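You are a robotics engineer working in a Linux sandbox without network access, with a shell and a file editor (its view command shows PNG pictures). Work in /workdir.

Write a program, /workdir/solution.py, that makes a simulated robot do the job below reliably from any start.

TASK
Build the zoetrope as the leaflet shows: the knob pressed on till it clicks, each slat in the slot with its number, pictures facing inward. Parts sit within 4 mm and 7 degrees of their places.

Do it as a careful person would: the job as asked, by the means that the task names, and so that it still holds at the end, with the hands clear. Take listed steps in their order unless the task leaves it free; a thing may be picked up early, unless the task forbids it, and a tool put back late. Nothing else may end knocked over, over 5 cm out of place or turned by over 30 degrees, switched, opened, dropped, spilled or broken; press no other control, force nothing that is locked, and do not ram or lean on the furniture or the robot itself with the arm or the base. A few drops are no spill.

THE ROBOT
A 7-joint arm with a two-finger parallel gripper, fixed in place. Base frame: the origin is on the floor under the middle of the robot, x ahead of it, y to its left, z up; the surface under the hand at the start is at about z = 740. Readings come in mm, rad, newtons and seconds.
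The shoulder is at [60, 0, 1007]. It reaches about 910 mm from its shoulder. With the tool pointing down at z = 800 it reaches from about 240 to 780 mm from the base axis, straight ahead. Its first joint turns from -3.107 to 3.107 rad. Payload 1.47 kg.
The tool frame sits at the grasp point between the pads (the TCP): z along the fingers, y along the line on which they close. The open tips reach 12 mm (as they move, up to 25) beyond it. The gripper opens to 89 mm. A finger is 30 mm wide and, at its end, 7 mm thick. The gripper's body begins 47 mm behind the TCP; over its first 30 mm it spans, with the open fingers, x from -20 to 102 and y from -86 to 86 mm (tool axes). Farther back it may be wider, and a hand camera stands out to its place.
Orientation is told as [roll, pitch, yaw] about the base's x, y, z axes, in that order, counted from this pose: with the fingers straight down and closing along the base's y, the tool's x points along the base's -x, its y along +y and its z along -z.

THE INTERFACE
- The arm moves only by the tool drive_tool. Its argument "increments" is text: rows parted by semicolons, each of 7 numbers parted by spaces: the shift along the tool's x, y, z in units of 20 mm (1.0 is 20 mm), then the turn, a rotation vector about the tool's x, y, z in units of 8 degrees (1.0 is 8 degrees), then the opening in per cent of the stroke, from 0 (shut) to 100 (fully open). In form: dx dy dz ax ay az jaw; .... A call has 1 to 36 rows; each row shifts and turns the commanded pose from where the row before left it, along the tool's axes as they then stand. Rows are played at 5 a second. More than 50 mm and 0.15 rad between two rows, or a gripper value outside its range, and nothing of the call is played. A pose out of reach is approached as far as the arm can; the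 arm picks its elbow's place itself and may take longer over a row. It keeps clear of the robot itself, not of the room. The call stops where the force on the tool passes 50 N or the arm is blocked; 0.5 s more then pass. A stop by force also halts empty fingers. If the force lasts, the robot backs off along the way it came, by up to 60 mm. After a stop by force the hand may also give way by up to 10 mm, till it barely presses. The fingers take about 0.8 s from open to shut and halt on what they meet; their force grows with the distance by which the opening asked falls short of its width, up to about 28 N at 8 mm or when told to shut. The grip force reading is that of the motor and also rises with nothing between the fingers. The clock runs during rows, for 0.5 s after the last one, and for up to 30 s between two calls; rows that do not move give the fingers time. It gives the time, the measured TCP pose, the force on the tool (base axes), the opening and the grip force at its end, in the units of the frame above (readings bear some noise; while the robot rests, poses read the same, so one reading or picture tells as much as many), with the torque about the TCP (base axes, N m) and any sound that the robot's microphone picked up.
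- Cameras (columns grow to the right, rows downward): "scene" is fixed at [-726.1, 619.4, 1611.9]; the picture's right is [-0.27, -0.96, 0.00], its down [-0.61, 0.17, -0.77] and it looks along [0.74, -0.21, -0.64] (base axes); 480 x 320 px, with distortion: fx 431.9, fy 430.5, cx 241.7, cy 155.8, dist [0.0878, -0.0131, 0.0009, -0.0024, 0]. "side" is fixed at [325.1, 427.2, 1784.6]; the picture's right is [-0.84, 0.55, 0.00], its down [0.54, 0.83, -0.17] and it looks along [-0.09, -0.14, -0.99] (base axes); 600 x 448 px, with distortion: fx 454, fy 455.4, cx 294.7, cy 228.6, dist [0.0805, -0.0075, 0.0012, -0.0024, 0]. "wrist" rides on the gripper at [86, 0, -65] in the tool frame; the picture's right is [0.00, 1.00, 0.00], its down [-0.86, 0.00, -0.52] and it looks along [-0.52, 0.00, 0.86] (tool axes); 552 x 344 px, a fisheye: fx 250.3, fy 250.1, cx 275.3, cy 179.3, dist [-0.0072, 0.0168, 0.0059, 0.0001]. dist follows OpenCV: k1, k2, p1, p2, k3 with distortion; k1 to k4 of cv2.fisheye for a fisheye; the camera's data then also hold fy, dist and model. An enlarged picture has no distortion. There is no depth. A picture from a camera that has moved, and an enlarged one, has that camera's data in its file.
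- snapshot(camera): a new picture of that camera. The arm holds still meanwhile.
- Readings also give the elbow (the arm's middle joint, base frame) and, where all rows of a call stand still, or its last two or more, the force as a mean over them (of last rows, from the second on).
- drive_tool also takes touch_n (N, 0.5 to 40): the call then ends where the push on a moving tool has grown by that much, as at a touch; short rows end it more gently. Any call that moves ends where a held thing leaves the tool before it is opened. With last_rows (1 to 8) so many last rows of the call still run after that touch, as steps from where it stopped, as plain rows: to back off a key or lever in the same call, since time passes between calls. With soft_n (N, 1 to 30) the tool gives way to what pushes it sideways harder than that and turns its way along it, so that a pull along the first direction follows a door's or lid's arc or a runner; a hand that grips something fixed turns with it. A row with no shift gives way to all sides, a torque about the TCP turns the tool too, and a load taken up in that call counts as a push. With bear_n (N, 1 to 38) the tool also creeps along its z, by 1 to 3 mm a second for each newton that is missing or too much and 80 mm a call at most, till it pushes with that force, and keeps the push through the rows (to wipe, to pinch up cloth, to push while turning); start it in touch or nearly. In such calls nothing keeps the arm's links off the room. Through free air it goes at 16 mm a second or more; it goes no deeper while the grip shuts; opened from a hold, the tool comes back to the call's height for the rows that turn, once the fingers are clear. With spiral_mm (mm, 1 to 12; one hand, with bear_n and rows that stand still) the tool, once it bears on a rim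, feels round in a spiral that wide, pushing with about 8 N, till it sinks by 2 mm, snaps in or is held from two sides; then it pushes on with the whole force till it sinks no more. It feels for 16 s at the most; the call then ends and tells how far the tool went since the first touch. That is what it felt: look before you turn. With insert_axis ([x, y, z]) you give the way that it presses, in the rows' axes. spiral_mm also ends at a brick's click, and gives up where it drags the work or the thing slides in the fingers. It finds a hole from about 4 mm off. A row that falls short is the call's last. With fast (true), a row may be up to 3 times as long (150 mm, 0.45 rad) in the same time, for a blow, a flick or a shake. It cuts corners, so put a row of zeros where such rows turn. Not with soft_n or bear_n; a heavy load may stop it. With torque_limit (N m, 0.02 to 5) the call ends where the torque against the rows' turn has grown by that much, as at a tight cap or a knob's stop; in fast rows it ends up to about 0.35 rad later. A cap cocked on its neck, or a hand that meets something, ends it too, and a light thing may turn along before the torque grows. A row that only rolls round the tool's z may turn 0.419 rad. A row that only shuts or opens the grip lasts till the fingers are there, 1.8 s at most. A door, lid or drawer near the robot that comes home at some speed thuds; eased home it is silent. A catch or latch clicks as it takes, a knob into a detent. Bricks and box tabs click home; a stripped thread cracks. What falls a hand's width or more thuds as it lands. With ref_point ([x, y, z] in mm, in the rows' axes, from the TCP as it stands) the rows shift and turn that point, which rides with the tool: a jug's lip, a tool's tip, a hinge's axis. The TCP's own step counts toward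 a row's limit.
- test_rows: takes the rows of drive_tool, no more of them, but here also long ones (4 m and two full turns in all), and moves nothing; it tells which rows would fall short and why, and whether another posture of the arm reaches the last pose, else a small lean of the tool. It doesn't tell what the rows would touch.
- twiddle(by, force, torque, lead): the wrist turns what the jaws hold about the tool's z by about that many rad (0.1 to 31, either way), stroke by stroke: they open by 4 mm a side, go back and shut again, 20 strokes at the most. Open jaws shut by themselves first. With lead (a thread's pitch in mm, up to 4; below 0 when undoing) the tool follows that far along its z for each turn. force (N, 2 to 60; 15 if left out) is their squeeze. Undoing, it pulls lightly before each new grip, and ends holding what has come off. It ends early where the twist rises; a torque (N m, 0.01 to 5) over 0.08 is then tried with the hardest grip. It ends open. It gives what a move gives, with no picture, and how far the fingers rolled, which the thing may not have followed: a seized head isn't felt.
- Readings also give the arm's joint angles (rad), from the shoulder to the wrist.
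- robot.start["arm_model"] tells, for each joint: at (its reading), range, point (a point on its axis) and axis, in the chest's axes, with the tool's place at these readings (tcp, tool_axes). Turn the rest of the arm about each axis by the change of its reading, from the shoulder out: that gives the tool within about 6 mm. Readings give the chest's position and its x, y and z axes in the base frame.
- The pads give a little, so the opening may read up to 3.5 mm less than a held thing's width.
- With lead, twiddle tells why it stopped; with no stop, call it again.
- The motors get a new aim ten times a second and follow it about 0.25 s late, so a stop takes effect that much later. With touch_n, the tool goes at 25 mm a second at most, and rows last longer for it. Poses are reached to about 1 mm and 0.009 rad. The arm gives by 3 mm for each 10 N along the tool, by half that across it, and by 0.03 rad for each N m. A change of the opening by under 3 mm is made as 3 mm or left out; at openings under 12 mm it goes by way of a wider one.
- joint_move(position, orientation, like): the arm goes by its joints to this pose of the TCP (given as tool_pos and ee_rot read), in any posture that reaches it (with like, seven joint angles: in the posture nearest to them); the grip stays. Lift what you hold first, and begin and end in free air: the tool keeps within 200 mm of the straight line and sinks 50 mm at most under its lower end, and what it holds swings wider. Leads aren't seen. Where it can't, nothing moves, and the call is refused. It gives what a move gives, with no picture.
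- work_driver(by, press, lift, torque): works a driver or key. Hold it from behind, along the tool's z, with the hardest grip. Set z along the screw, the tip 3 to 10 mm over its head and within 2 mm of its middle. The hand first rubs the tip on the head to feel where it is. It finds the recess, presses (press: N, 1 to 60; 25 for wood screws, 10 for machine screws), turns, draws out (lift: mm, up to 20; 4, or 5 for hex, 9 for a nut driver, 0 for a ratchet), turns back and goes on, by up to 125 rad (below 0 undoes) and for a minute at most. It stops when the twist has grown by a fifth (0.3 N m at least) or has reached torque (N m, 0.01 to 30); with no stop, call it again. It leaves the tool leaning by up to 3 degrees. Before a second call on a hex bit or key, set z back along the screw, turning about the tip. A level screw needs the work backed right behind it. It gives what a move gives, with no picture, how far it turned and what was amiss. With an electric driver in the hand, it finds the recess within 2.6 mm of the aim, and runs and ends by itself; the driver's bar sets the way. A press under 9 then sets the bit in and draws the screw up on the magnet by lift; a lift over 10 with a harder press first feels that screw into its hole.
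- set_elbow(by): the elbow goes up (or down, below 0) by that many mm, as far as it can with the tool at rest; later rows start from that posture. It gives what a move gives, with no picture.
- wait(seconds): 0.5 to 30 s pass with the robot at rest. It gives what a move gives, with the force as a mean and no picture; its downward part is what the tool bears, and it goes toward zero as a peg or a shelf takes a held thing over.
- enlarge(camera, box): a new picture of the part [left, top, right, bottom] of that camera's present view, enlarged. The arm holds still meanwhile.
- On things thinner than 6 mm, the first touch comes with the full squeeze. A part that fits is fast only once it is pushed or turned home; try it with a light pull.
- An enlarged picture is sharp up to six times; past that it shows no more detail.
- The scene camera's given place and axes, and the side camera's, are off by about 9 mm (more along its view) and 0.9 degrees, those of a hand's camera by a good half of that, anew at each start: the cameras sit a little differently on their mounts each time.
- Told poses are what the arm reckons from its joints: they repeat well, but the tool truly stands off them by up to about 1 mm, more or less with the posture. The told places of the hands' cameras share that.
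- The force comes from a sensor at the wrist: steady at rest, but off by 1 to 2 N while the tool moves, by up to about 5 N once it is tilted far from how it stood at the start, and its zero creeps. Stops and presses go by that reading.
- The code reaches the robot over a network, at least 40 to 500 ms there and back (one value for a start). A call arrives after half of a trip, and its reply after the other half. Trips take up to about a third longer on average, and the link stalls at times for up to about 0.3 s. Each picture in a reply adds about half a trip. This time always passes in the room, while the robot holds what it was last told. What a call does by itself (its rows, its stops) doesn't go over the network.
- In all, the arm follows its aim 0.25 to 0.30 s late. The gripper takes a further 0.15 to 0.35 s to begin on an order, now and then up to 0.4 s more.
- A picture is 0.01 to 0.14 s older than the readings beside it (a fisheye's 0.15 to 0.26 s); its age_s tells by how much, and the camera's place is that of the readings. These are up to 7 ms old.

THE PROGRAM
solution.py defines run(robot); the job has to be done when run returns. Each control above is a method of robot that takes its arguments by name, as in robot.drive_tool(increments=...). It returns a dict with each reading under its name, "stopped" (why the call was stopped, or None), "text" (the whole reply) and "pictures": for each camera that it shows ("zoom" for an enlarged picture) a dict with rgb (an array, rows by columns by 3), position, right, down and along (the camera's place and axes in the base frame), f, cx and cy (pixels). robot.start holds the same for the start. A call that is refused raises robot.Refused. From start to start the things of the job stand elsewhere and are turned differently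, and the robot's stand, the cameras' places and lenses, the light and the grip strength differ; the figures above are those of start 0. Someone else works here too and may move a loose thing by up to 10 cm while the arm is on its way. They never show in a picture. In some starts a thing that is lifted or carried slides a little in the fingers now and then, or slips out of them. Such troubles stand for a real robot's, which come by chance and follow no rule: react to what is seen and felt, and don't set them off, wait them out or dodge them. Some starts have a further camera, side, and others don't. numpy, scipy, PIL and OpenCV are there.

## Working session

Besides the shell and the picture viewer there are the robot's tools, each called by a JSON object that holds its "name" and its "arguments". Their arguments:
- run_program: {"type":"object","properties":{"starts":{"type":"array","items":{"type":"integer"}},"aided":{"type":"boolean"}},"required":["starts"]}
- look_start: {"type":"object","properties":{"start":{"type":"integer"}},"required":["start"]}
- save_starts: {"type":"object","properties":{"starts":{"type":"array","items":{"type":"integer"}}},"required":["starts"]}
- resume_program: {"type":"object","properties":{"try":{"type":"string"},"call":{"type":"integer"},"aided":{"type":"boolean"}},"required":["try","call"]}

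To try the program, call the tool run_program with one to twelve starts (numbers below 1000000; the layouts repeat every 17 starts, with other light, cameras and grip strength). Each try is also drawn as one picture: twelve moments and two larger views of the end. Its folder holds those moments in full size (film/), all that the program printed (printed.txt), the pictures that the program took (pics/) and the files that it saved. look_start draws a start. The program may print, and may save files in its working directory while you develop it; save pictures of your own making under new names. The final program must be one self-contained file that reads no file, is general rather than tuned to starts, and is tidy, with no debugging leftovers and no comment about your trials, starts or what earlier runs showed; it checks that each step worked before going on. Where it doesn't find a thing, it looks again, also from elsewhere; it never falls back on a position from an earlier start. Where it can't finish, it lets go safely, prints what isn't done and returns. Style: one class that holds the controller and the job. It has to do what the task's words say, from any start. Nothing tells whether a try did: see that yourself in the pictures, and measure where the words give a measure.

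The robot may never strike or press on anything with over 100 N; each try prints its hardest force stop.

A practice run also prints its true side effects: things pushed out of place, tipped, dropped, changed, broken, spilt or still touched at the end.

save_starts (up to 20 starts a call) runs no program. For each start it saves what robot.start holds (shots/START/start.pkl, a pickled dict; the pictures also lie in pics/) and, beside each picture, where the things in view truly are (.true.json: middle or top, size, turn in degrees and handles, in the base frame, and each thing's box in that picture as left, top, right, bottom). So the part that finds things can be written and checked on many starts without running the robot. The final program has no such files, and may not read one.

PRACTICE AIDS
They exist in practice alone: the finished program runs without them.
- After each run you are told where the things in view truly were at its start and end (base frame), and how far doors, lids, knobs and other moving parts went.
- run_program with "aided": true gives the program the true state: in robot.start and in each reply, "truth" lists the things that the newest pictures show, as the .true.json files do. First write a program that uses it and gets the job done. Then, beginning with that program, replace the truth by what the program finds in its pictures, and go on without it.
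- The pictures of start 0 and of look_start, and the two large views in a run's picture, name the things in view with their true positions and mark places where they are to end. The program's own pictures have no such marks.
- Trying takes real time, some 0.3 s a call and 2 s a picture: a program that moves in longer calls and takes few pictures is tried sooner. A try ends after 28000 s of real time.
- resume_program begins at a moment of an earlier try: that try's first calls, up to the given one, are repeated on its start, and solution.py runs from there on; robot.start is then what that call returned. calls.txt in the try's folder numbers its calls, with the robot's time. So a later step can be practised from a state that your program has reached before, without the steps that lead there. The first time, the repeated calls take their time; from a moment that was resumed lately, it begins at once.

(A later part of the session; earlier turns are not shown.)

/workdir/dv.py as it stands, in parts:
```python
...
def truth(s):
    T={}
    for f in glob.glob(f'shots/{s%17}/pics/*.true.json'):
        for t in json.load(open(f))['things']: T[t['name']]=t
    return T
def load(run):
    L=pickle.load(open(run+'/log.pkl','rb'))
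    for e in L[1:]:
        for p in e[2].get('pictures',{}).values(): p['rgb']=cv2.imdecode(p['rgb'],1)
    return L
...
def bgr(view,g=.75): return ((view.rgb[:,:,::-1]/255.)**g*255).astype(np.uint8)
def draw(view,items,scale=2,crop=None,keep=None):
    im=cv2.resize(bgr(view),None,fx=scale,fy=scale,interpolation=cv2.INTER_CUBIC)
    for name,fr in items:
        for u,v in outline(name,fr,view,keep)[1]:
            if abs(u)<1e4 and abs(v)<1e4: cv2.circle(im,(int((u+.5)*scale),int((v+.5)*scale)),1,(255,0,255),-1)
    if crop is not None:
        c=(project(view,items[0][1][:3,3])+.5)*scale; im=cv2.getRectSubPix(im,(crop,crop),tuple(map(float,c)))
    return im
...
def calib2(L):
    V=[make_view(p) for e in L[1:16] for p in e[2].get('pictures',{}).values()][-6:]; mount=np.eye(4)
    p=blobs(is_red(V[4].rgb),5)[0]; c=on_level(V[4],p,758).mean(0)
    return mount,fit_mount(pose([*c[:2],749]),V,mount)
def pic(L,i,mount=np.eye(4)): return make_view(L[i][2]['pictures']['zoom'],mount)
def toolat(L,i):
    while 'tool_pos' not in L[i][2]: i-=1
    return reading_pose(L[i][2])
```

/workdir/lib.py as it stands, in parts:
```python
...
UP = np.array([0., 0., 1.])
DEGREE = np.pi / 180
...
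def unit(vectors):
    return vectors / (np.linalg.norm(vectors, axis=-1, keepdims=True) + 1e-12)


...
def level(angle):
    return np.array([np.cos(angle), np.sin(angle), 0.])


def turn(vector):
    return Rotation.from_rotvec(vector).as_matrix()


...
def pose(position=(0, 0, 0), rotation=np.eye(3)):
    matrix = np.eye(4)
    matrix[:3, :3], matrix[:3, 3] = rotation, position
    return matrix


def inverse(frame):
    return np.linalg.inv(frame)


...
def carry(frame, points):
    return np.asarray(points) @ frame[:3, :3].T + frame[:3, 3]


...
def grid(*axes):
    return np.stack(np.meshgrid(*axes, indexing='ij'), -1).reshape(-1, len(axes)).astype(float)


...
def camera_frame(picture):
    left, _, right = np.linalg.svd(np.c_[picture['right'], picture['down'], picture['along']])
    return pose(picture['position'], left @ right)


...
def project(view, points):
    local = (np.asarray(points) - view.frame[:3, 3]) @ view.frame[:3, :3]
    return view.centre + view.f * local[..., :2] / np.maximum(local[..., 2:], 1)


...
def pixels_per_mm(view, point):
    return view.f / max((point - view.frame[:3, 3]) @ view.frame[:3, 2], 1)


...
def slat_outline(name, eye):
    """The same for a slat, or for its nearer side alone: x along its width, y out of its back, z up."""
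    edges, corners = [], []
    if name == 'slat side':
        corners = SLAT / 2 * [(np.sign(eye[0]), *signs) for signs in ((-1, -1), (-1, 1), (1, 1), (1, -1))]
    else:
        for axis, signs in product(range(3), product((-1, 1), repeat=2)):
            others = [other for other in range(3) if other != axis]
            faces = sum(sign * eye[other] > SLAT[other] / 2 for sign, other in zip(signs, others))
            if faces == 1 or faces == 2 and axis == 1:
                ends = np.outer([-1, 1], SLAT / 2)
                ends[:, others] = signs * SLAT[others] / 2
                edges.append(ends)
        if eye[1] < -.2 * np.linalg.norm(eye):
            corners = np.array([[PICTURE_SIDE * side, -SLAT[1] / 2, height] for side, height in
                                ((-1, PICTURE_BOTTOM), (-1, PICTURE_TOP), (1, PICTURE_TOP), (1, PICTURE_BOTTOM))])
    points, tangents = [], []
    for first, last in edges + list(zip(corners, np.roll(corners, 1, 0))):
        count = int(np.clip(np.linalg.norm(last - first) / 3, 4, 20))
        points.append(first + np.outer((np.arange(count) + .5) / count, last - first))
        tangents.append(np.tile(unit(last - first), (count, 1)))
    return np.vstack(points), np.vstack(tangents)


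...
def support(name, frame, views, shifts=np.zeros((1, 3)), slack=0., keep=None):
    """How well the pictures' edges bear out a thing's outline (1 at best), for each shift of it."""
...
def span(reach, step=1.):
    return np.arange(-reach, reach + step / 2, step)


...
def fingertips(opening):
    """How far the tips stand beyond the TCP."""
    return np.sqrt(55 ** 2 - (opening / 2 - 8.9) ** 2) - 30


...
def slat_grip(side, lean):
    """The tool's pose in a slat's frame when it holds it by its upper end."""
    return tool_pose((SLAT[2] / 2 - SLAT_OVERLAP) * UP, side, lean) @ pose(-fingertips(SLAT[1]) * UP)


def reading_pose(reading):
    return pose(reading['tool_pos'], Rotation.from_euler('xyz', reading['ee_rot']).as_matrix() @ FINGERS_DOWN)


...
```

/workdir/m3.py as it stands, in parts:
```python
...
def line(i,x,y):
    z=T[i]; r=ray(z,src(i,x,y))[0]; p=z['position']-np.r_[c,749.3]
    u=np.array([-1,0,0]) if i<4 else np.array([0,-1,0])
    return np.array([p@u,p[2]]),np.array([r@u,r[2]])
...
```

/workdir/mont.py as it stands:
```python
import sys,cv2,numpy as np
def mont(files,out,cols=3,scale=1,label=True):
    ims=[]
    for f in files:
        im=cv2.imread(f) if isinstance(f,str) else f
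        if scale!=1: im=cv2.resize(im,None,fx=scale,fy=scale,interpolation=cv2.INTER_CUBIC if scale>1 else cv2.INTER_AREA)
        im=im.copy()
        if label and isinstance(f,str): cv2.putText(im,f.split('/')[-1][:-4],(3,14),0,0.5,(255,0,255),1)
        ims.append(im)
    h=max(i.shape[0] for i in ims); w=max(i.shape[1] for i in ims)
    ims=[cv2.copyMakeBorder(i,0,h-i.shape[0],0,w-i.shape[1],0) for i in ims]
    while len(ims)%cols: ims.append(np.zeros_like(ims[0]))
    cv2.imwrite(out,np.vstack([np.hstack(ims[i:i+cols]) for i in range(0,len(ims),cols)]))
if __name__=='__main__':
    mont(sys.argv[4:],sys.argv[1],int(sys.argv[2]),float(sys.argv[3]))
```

View /workdir/v/m.png

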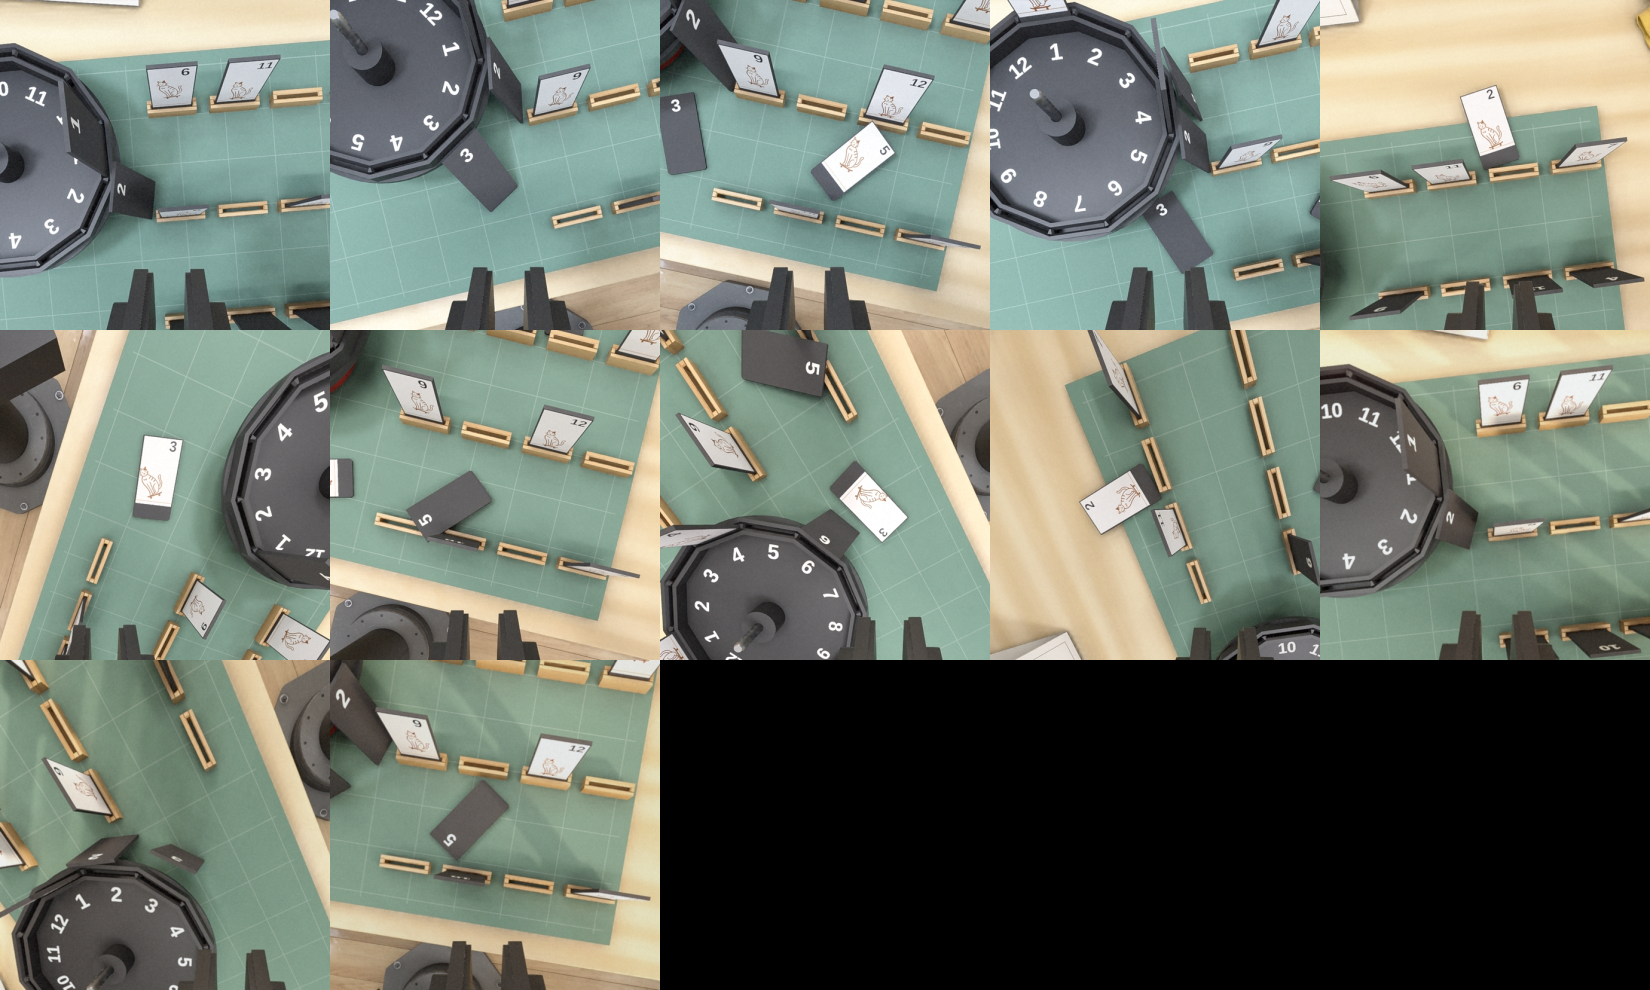

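View /workdir/v/h.png

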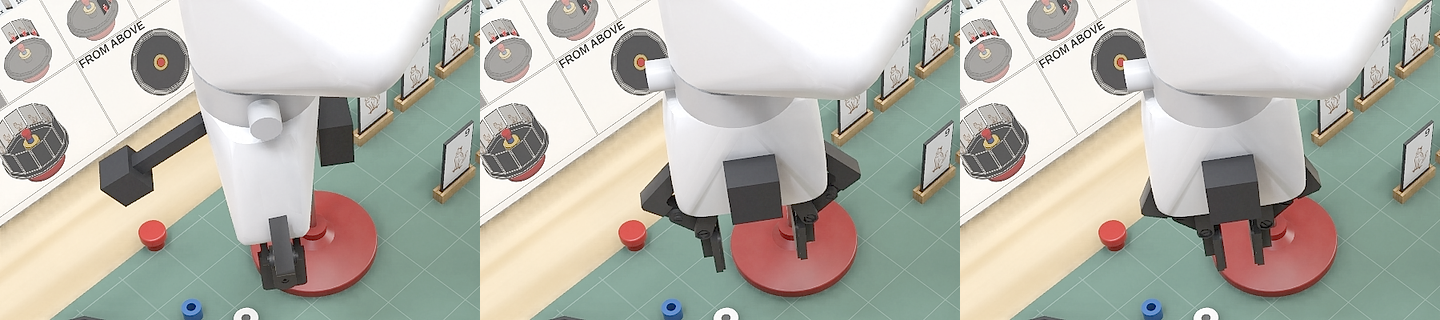

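```bash
cd /workdir && cat > handfit.py <<'E'
from dv import *
L=load('runs/014_start7'); mount,base=calib2(L)
idx=[i for i,e in enumerate(L) if e[3]=='hand' and e[0]=='enlarge']
V=[pic(L,i) for i in idx]; T=[toolat(L,i) for i in idx]; O=[52,52,20]
def box(x,y,z,R=np.eye(3),c=np.zeros(3)):
    P=grid(x,y,z); E=[(a,b) for a in range(8) for b in range(a) if bin(a^b).count('1')==1]
    P=P@R.T+c
    return [(P[a],P[b]) for a,b in E]
def ring(r,z): 
    P=[r*level(a)+z*UP for a in np.linspace(0,2*np.pi,25)]; return list(zip(P,P[1:]))
def model(o):
    t=fingertips(o); M=[]
    for s in (-1,1): M+=box([-15,15],[s*o/2,s*(o/2+7)],[t-30,t])
    M+=box([-16,16],[-16,16],[-16,16],turn([0,-31*DEGREE,0]),np.array([86,0,-65])-16*np.array([-.52,0,.86]))
    M+=box([-20,20],[-50,50],[-47,-47.1])+ring(38,-150)
    M+=box([-62,-32],[-15,15],[-110,-80])
    return M
off=np.array([float(a) for a in sys.argv[1:3]]); ims=[]
for v,t,o in list(zip(V,T,O))[:2]:
    S=3; im=cv2.resize(bgr(v,.6),None,fx=S,fy=S,interpolation=cv2.INTER_CUBIC)
    for a,b in model(o):
        p=(project(v,carry(t,[a,b]))+off+.5)*S
        cv2.line(im,tuple(p[0].astype(int)),tuple(p[1].astype(int)),(255,0,255),1)
    print(unit(carry(inverse(t),v.frame[:3,3])),pixels_per_mm(v,t[:3,3]), project(v,carry(base,[0,0,10])))
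    ims.append(im[150:930,270:1200])
mont(ims,'v/h.png',2)
E
python3 handfit.py 0 0
```

```text
[ 0.   -0.61 -0.79] 1.4086019304067674 [294.09 259.54]
[-0.61 -0.   -0.79] 1.4076387257816103 [294.09 259.54]
```

View /workdir/v/h.png

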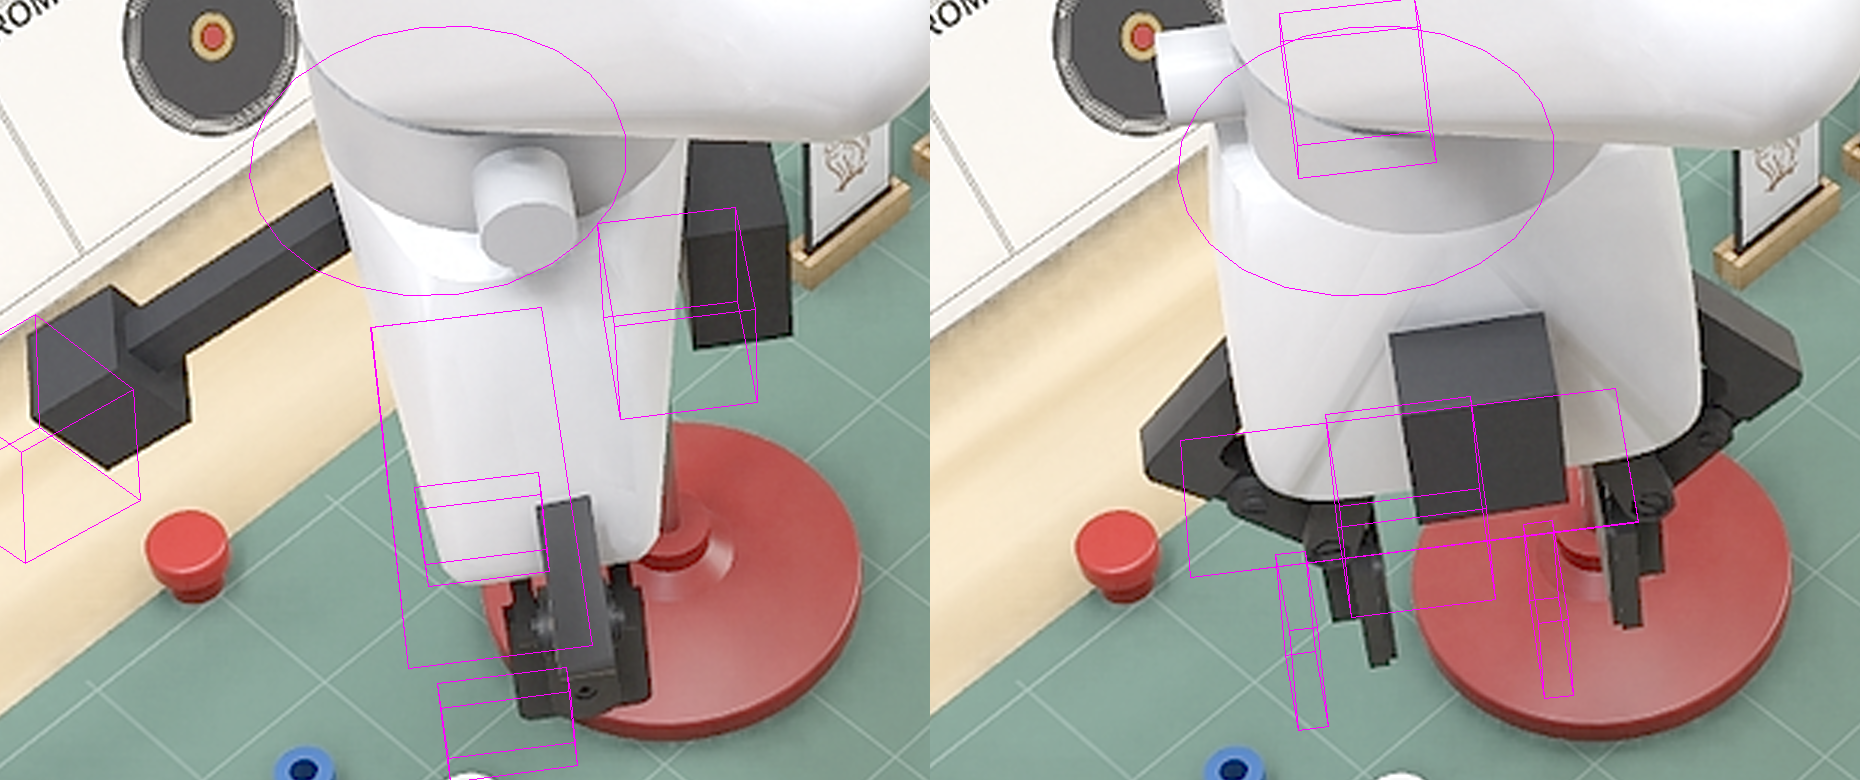

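```bash
cd /workdir && python3 - <<'E'
s=open('handfit.py').read()
s=s.replace("M+=box([-16,16],[-16,16],[-16,16],turn([0,-31*DEGREE,0]),np.array([86,0,-65])-16*np.array([-.52,0,.86]))","M+=box([-13,13],[-13,13],[-13,13],turn([0,-31*DEGREE,0]),np.array([86,0,-65])-14*np.array([-.52,0,.86]))")
s=s.replace("M+=box([-62,-32],[-15,15],[-110,-80])","M+=box([-55,-33],[-17,17],[-118,-80])\n    for s in (-1,1): M+=[(np.array([0,s*(o/2+7),t-21]),np.array([0,s*(o/2+14),t-21])),(np.array([0,s*(o/2+14),t-21]),np.array([0,s*(o/2+31),t-40])),(np.array([0,s*(o/2+31),t-40]),np.array([0,s*(o/2+42),t-50])),(np.array([0,s*(o/2+42),t-50]),np.array([0,s*(o/2+50),t-70]))]")
open('handfit.py','w').write(s)
E
python3 handfit.py 23.5 -22
```

```text
[ 0.   -0.61 -0.79] 1.4086019304067674 [294.09 259.54]
[-0.61 -0.   -0.79] 1.4076387257816103 [294.09 259.54]
```

View /workdir/v/h.png

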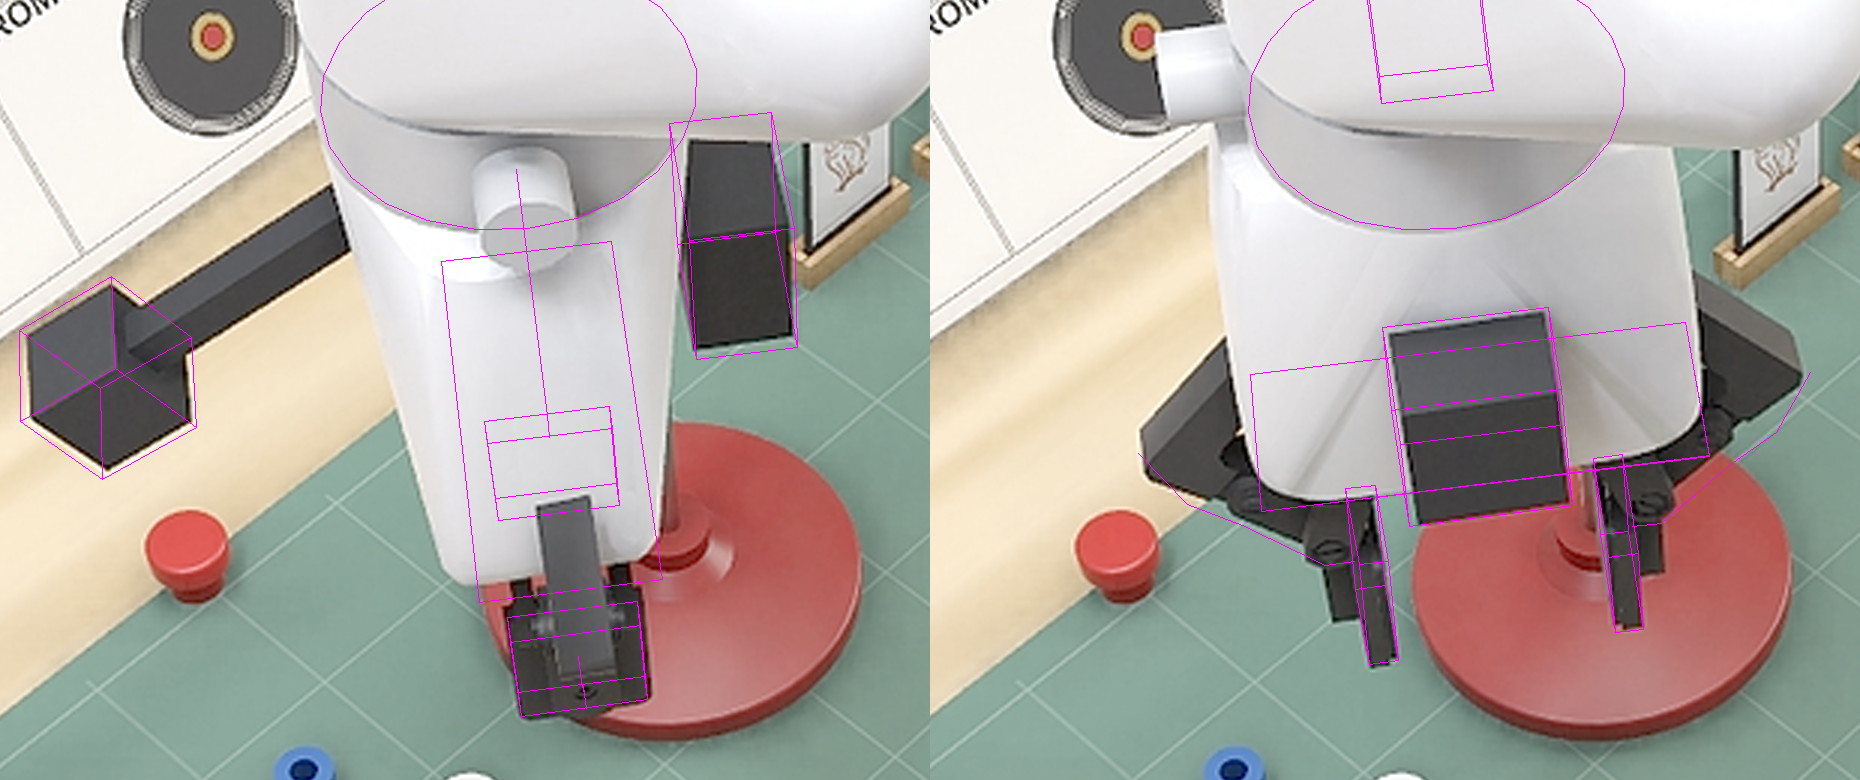

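```bash
cd /workdir && python3 - <<'E'
from dv import *
for s in (0,3,5,8,11,16):
    st=pickle.load(open(f'shots/{s}/start.pkl','rb')); print(s,(inverse(reading_pose(st))@camera_frame(st['pictures']['wrist']))[:3,3])
L=load('runs/014_start3'); mount,base=calib2(L); ims=[]
for i in (128,138,168):
    t=toolat(L,i); v=pic(L,i,mount)
    for k in range(i,0,-1):
        T=[x for x in L[k][2].get('truth',[]) if x['name']=='picture slat one']
        if T: break
    T=T[0]; print(k,T,t[:3,3],carry(inverse(t),T['centre']))
    hold=inverse(slat_grip(0,0)); fr=t@hold
    ims.append(draw(v,[('slat side',fr)],1.5)[:,250:600])
    sh=grid(span(3,.5),span(2,.4),span(14,.5)); sc=support('slat side',fr,[v],sh@fr[:3,:3].T,.3)
    print([ (z,round(float(sc[sh[:,2]==z].max()),2)) for z in np.arange(-12,4,1.)])
mont(ims,'v/m.png',3)
E
```

```text
0 [ 86.     1.27 -65.  ]
3 [ 86.5   1.  -65. ]
5 [ 85.47   0.27 -64.87]
8 [ 87.   -0.3 -65.1]
11 [ 87.23   0.33 -64.93]
16 [ 86.07   0.86 -65.07]
128 {'name': 'picture slat one', 'centre': [470.0, 393.0, 947.0], 'size': [40.0, 3.0, 80.0], 'yaw': -150.0, 'tilt': 0, 'foot_top_z': [907.0, 987.0]} [471.1 393.  992.5] [-0.96 -0.31 45.5 ]
[(np.float64(-12.0), 0.31), (np.float64(-11.0), 0.31), (np.float64(-10.0), 0.3), (np.float64(-9.0), 0.31), (np.float64(-8.0), 0.31), (np.float64(-7.0), 0.31), (np.float64(-6.0), 0.32), (np.float64(-5.0), 0.33), (np.float64(-4.0), 0.34), (np.float64(-3.0), 0.36), (np.float64(-2.0), 0.53), (np.float64(-1.0), 0.57), (np.float64(0.0), 0.57), (np.float64(1.0), 0.58), (np.float64(2.0), 0.58), (np.float64(3.0), 0.59)]
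138 {'name': 'picture slat one', 'centre': [470.0, 392.0, 939.0], 'size': [40.0, 3.0, 80.0], 'yaw': -151.0, 'tilt': 1, 'foot_top_z': [899.0, 980.0]} [471.  391.8 990.6] [-1.96 -0.51 51.57]
[(np.float64(-12.0), 0.41), (np.float64(-11.0), 0.43), (np.float64(-10.0), 0.44), (np.float64(-9.0), 0.44), (np.float64(-8.0), 0.44), (np.float64(-7.0), 0.44), (np.float64(-6.0), 0.43), (np.float64(-5.0), 0.43), (np.float64(-4.0), 0.48), (np.float64(-3.0), 0.54), (np.float64(-2.0), 0.52), (np.float64(-1.0), 0.52), (np.float64(0.0), 0.5), (np.float64(1.0), 0.52), (np.float64(2.0), 0.51), (np.float64(3.0), 0.49)]
168 {'name': 'picture slat one', 'centre': [465.0, 389.0, 937.0], 'size': [40.0, 3.0, 80.0], 'yaw': -152.0, 'tilt': 1, 'foot_top_z': [897.0, 977.0]} [465.2 388.5 988.2] [-1.17 -0.43 51.19]
[(np.float64(-12.0), 0.42), (np.float64(-11.0), 0.44), (np.float64(-10.0), 0.43), (np.float64(-9.0), 0.44), (np.float64(-8.0), 0.43), (np.float64(-7.0), 0.43), (np.float64(-6.0), 0.43), (np.float64(-5.0), 0.43), (np.float64(-4.0), 0.53), (np.float64(-3.0), 0.55), (np.float64(-2.0), 0.56), (np.float64(-1.0), 0.54), (np.float64(0.0), 0.54), (np.float64(1.0), 0.53), (np.float64(2.0), 0.53), (np.float64(3.0), 0.54)]
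```

View /workdir/v/m.png

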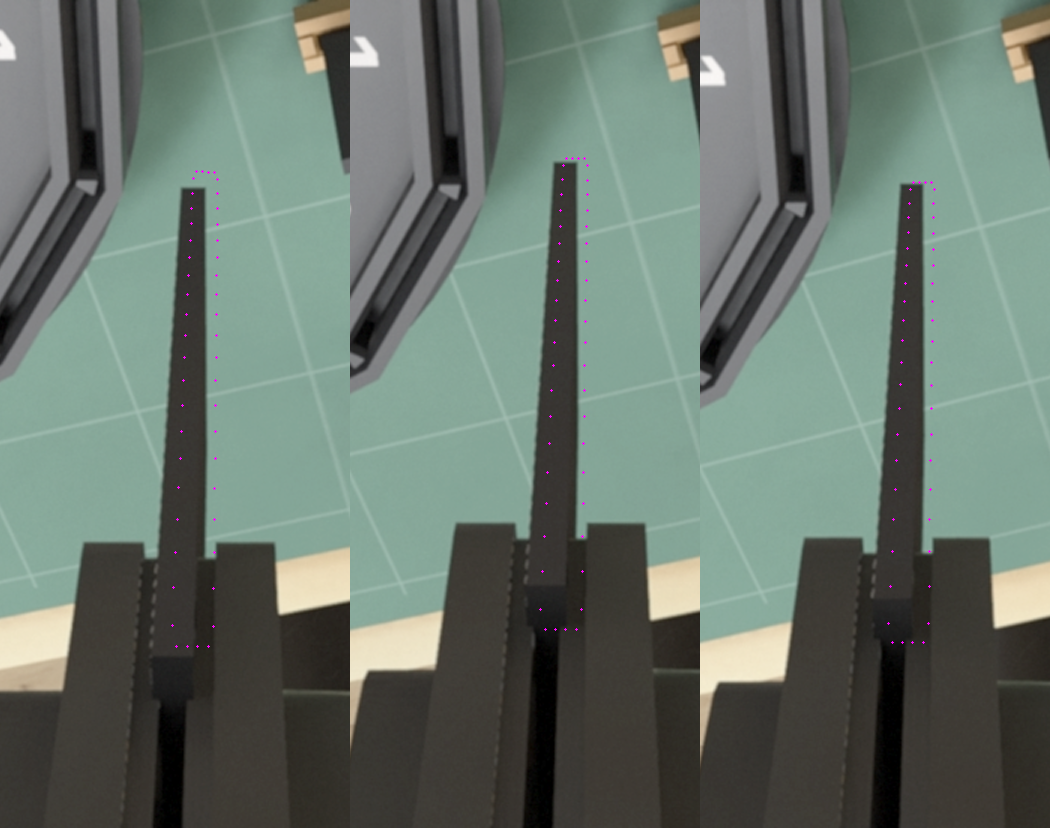

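```bash
cd /workdir
python3 - <<'E'
from dv import *
L=load('runs/014_start7'); mount,base=calib2(L); T=truth(7)
idx=[i for i,e in enumerate(L) if e[0]=='enlarge' and 26<i<56]
ims=[]
def box(x,y,z):
    P=grid(x,y,z); return [(P[a],P[b]) for a in range(8) for b in range(a) if bin(a^b).count('1')==1]
def show(v,fr):
    S=2; im=cv2.resize(bgr(v),None,fx=S,fy=S,interpolation=cv2.INTER_CUBIC)
    for a,b in box([-25,25],[-6,6],[-40,-28])+box([-20.5,20.5],[-2,2],[-28,-28.01]):
        p=(project(v,carry(fr,[a,b]))+.5)*S; cv2.line(im,tuple(p[0].astype(int)),tuple(p[1].astype(int)),(255,0,255),1)
    c=(project(v,carry(fr,[0,0,-32]))+.5)*S
    return cv2.getRectSubPix(im,(460,400),tuple(map(float,c)))
v=pic(L,idx[2],mount)
t=min([t for n,t in T.items() if 'slat' in n],key=lambda t:np.linalg.norm(project(v,t['centre'])-276))
ims.append(show(v,pose(t['centre'],turn(-np.pi/4*UP))))
ims.append(show(pic(L,142,mount),pose(T['picture slat three']['centre'],turn(-np.pi/4*UP))))
L=load('runs/013_start13'); mount,base=calib2(L); T=truth(13)
ims.append(show(pic(L,358,mount),pose(T['picture slat five']['centre'],turn(-np.pi/4*UP))))
mont(ims,'v/m.png',3)
E
```

```text
(no output)
```

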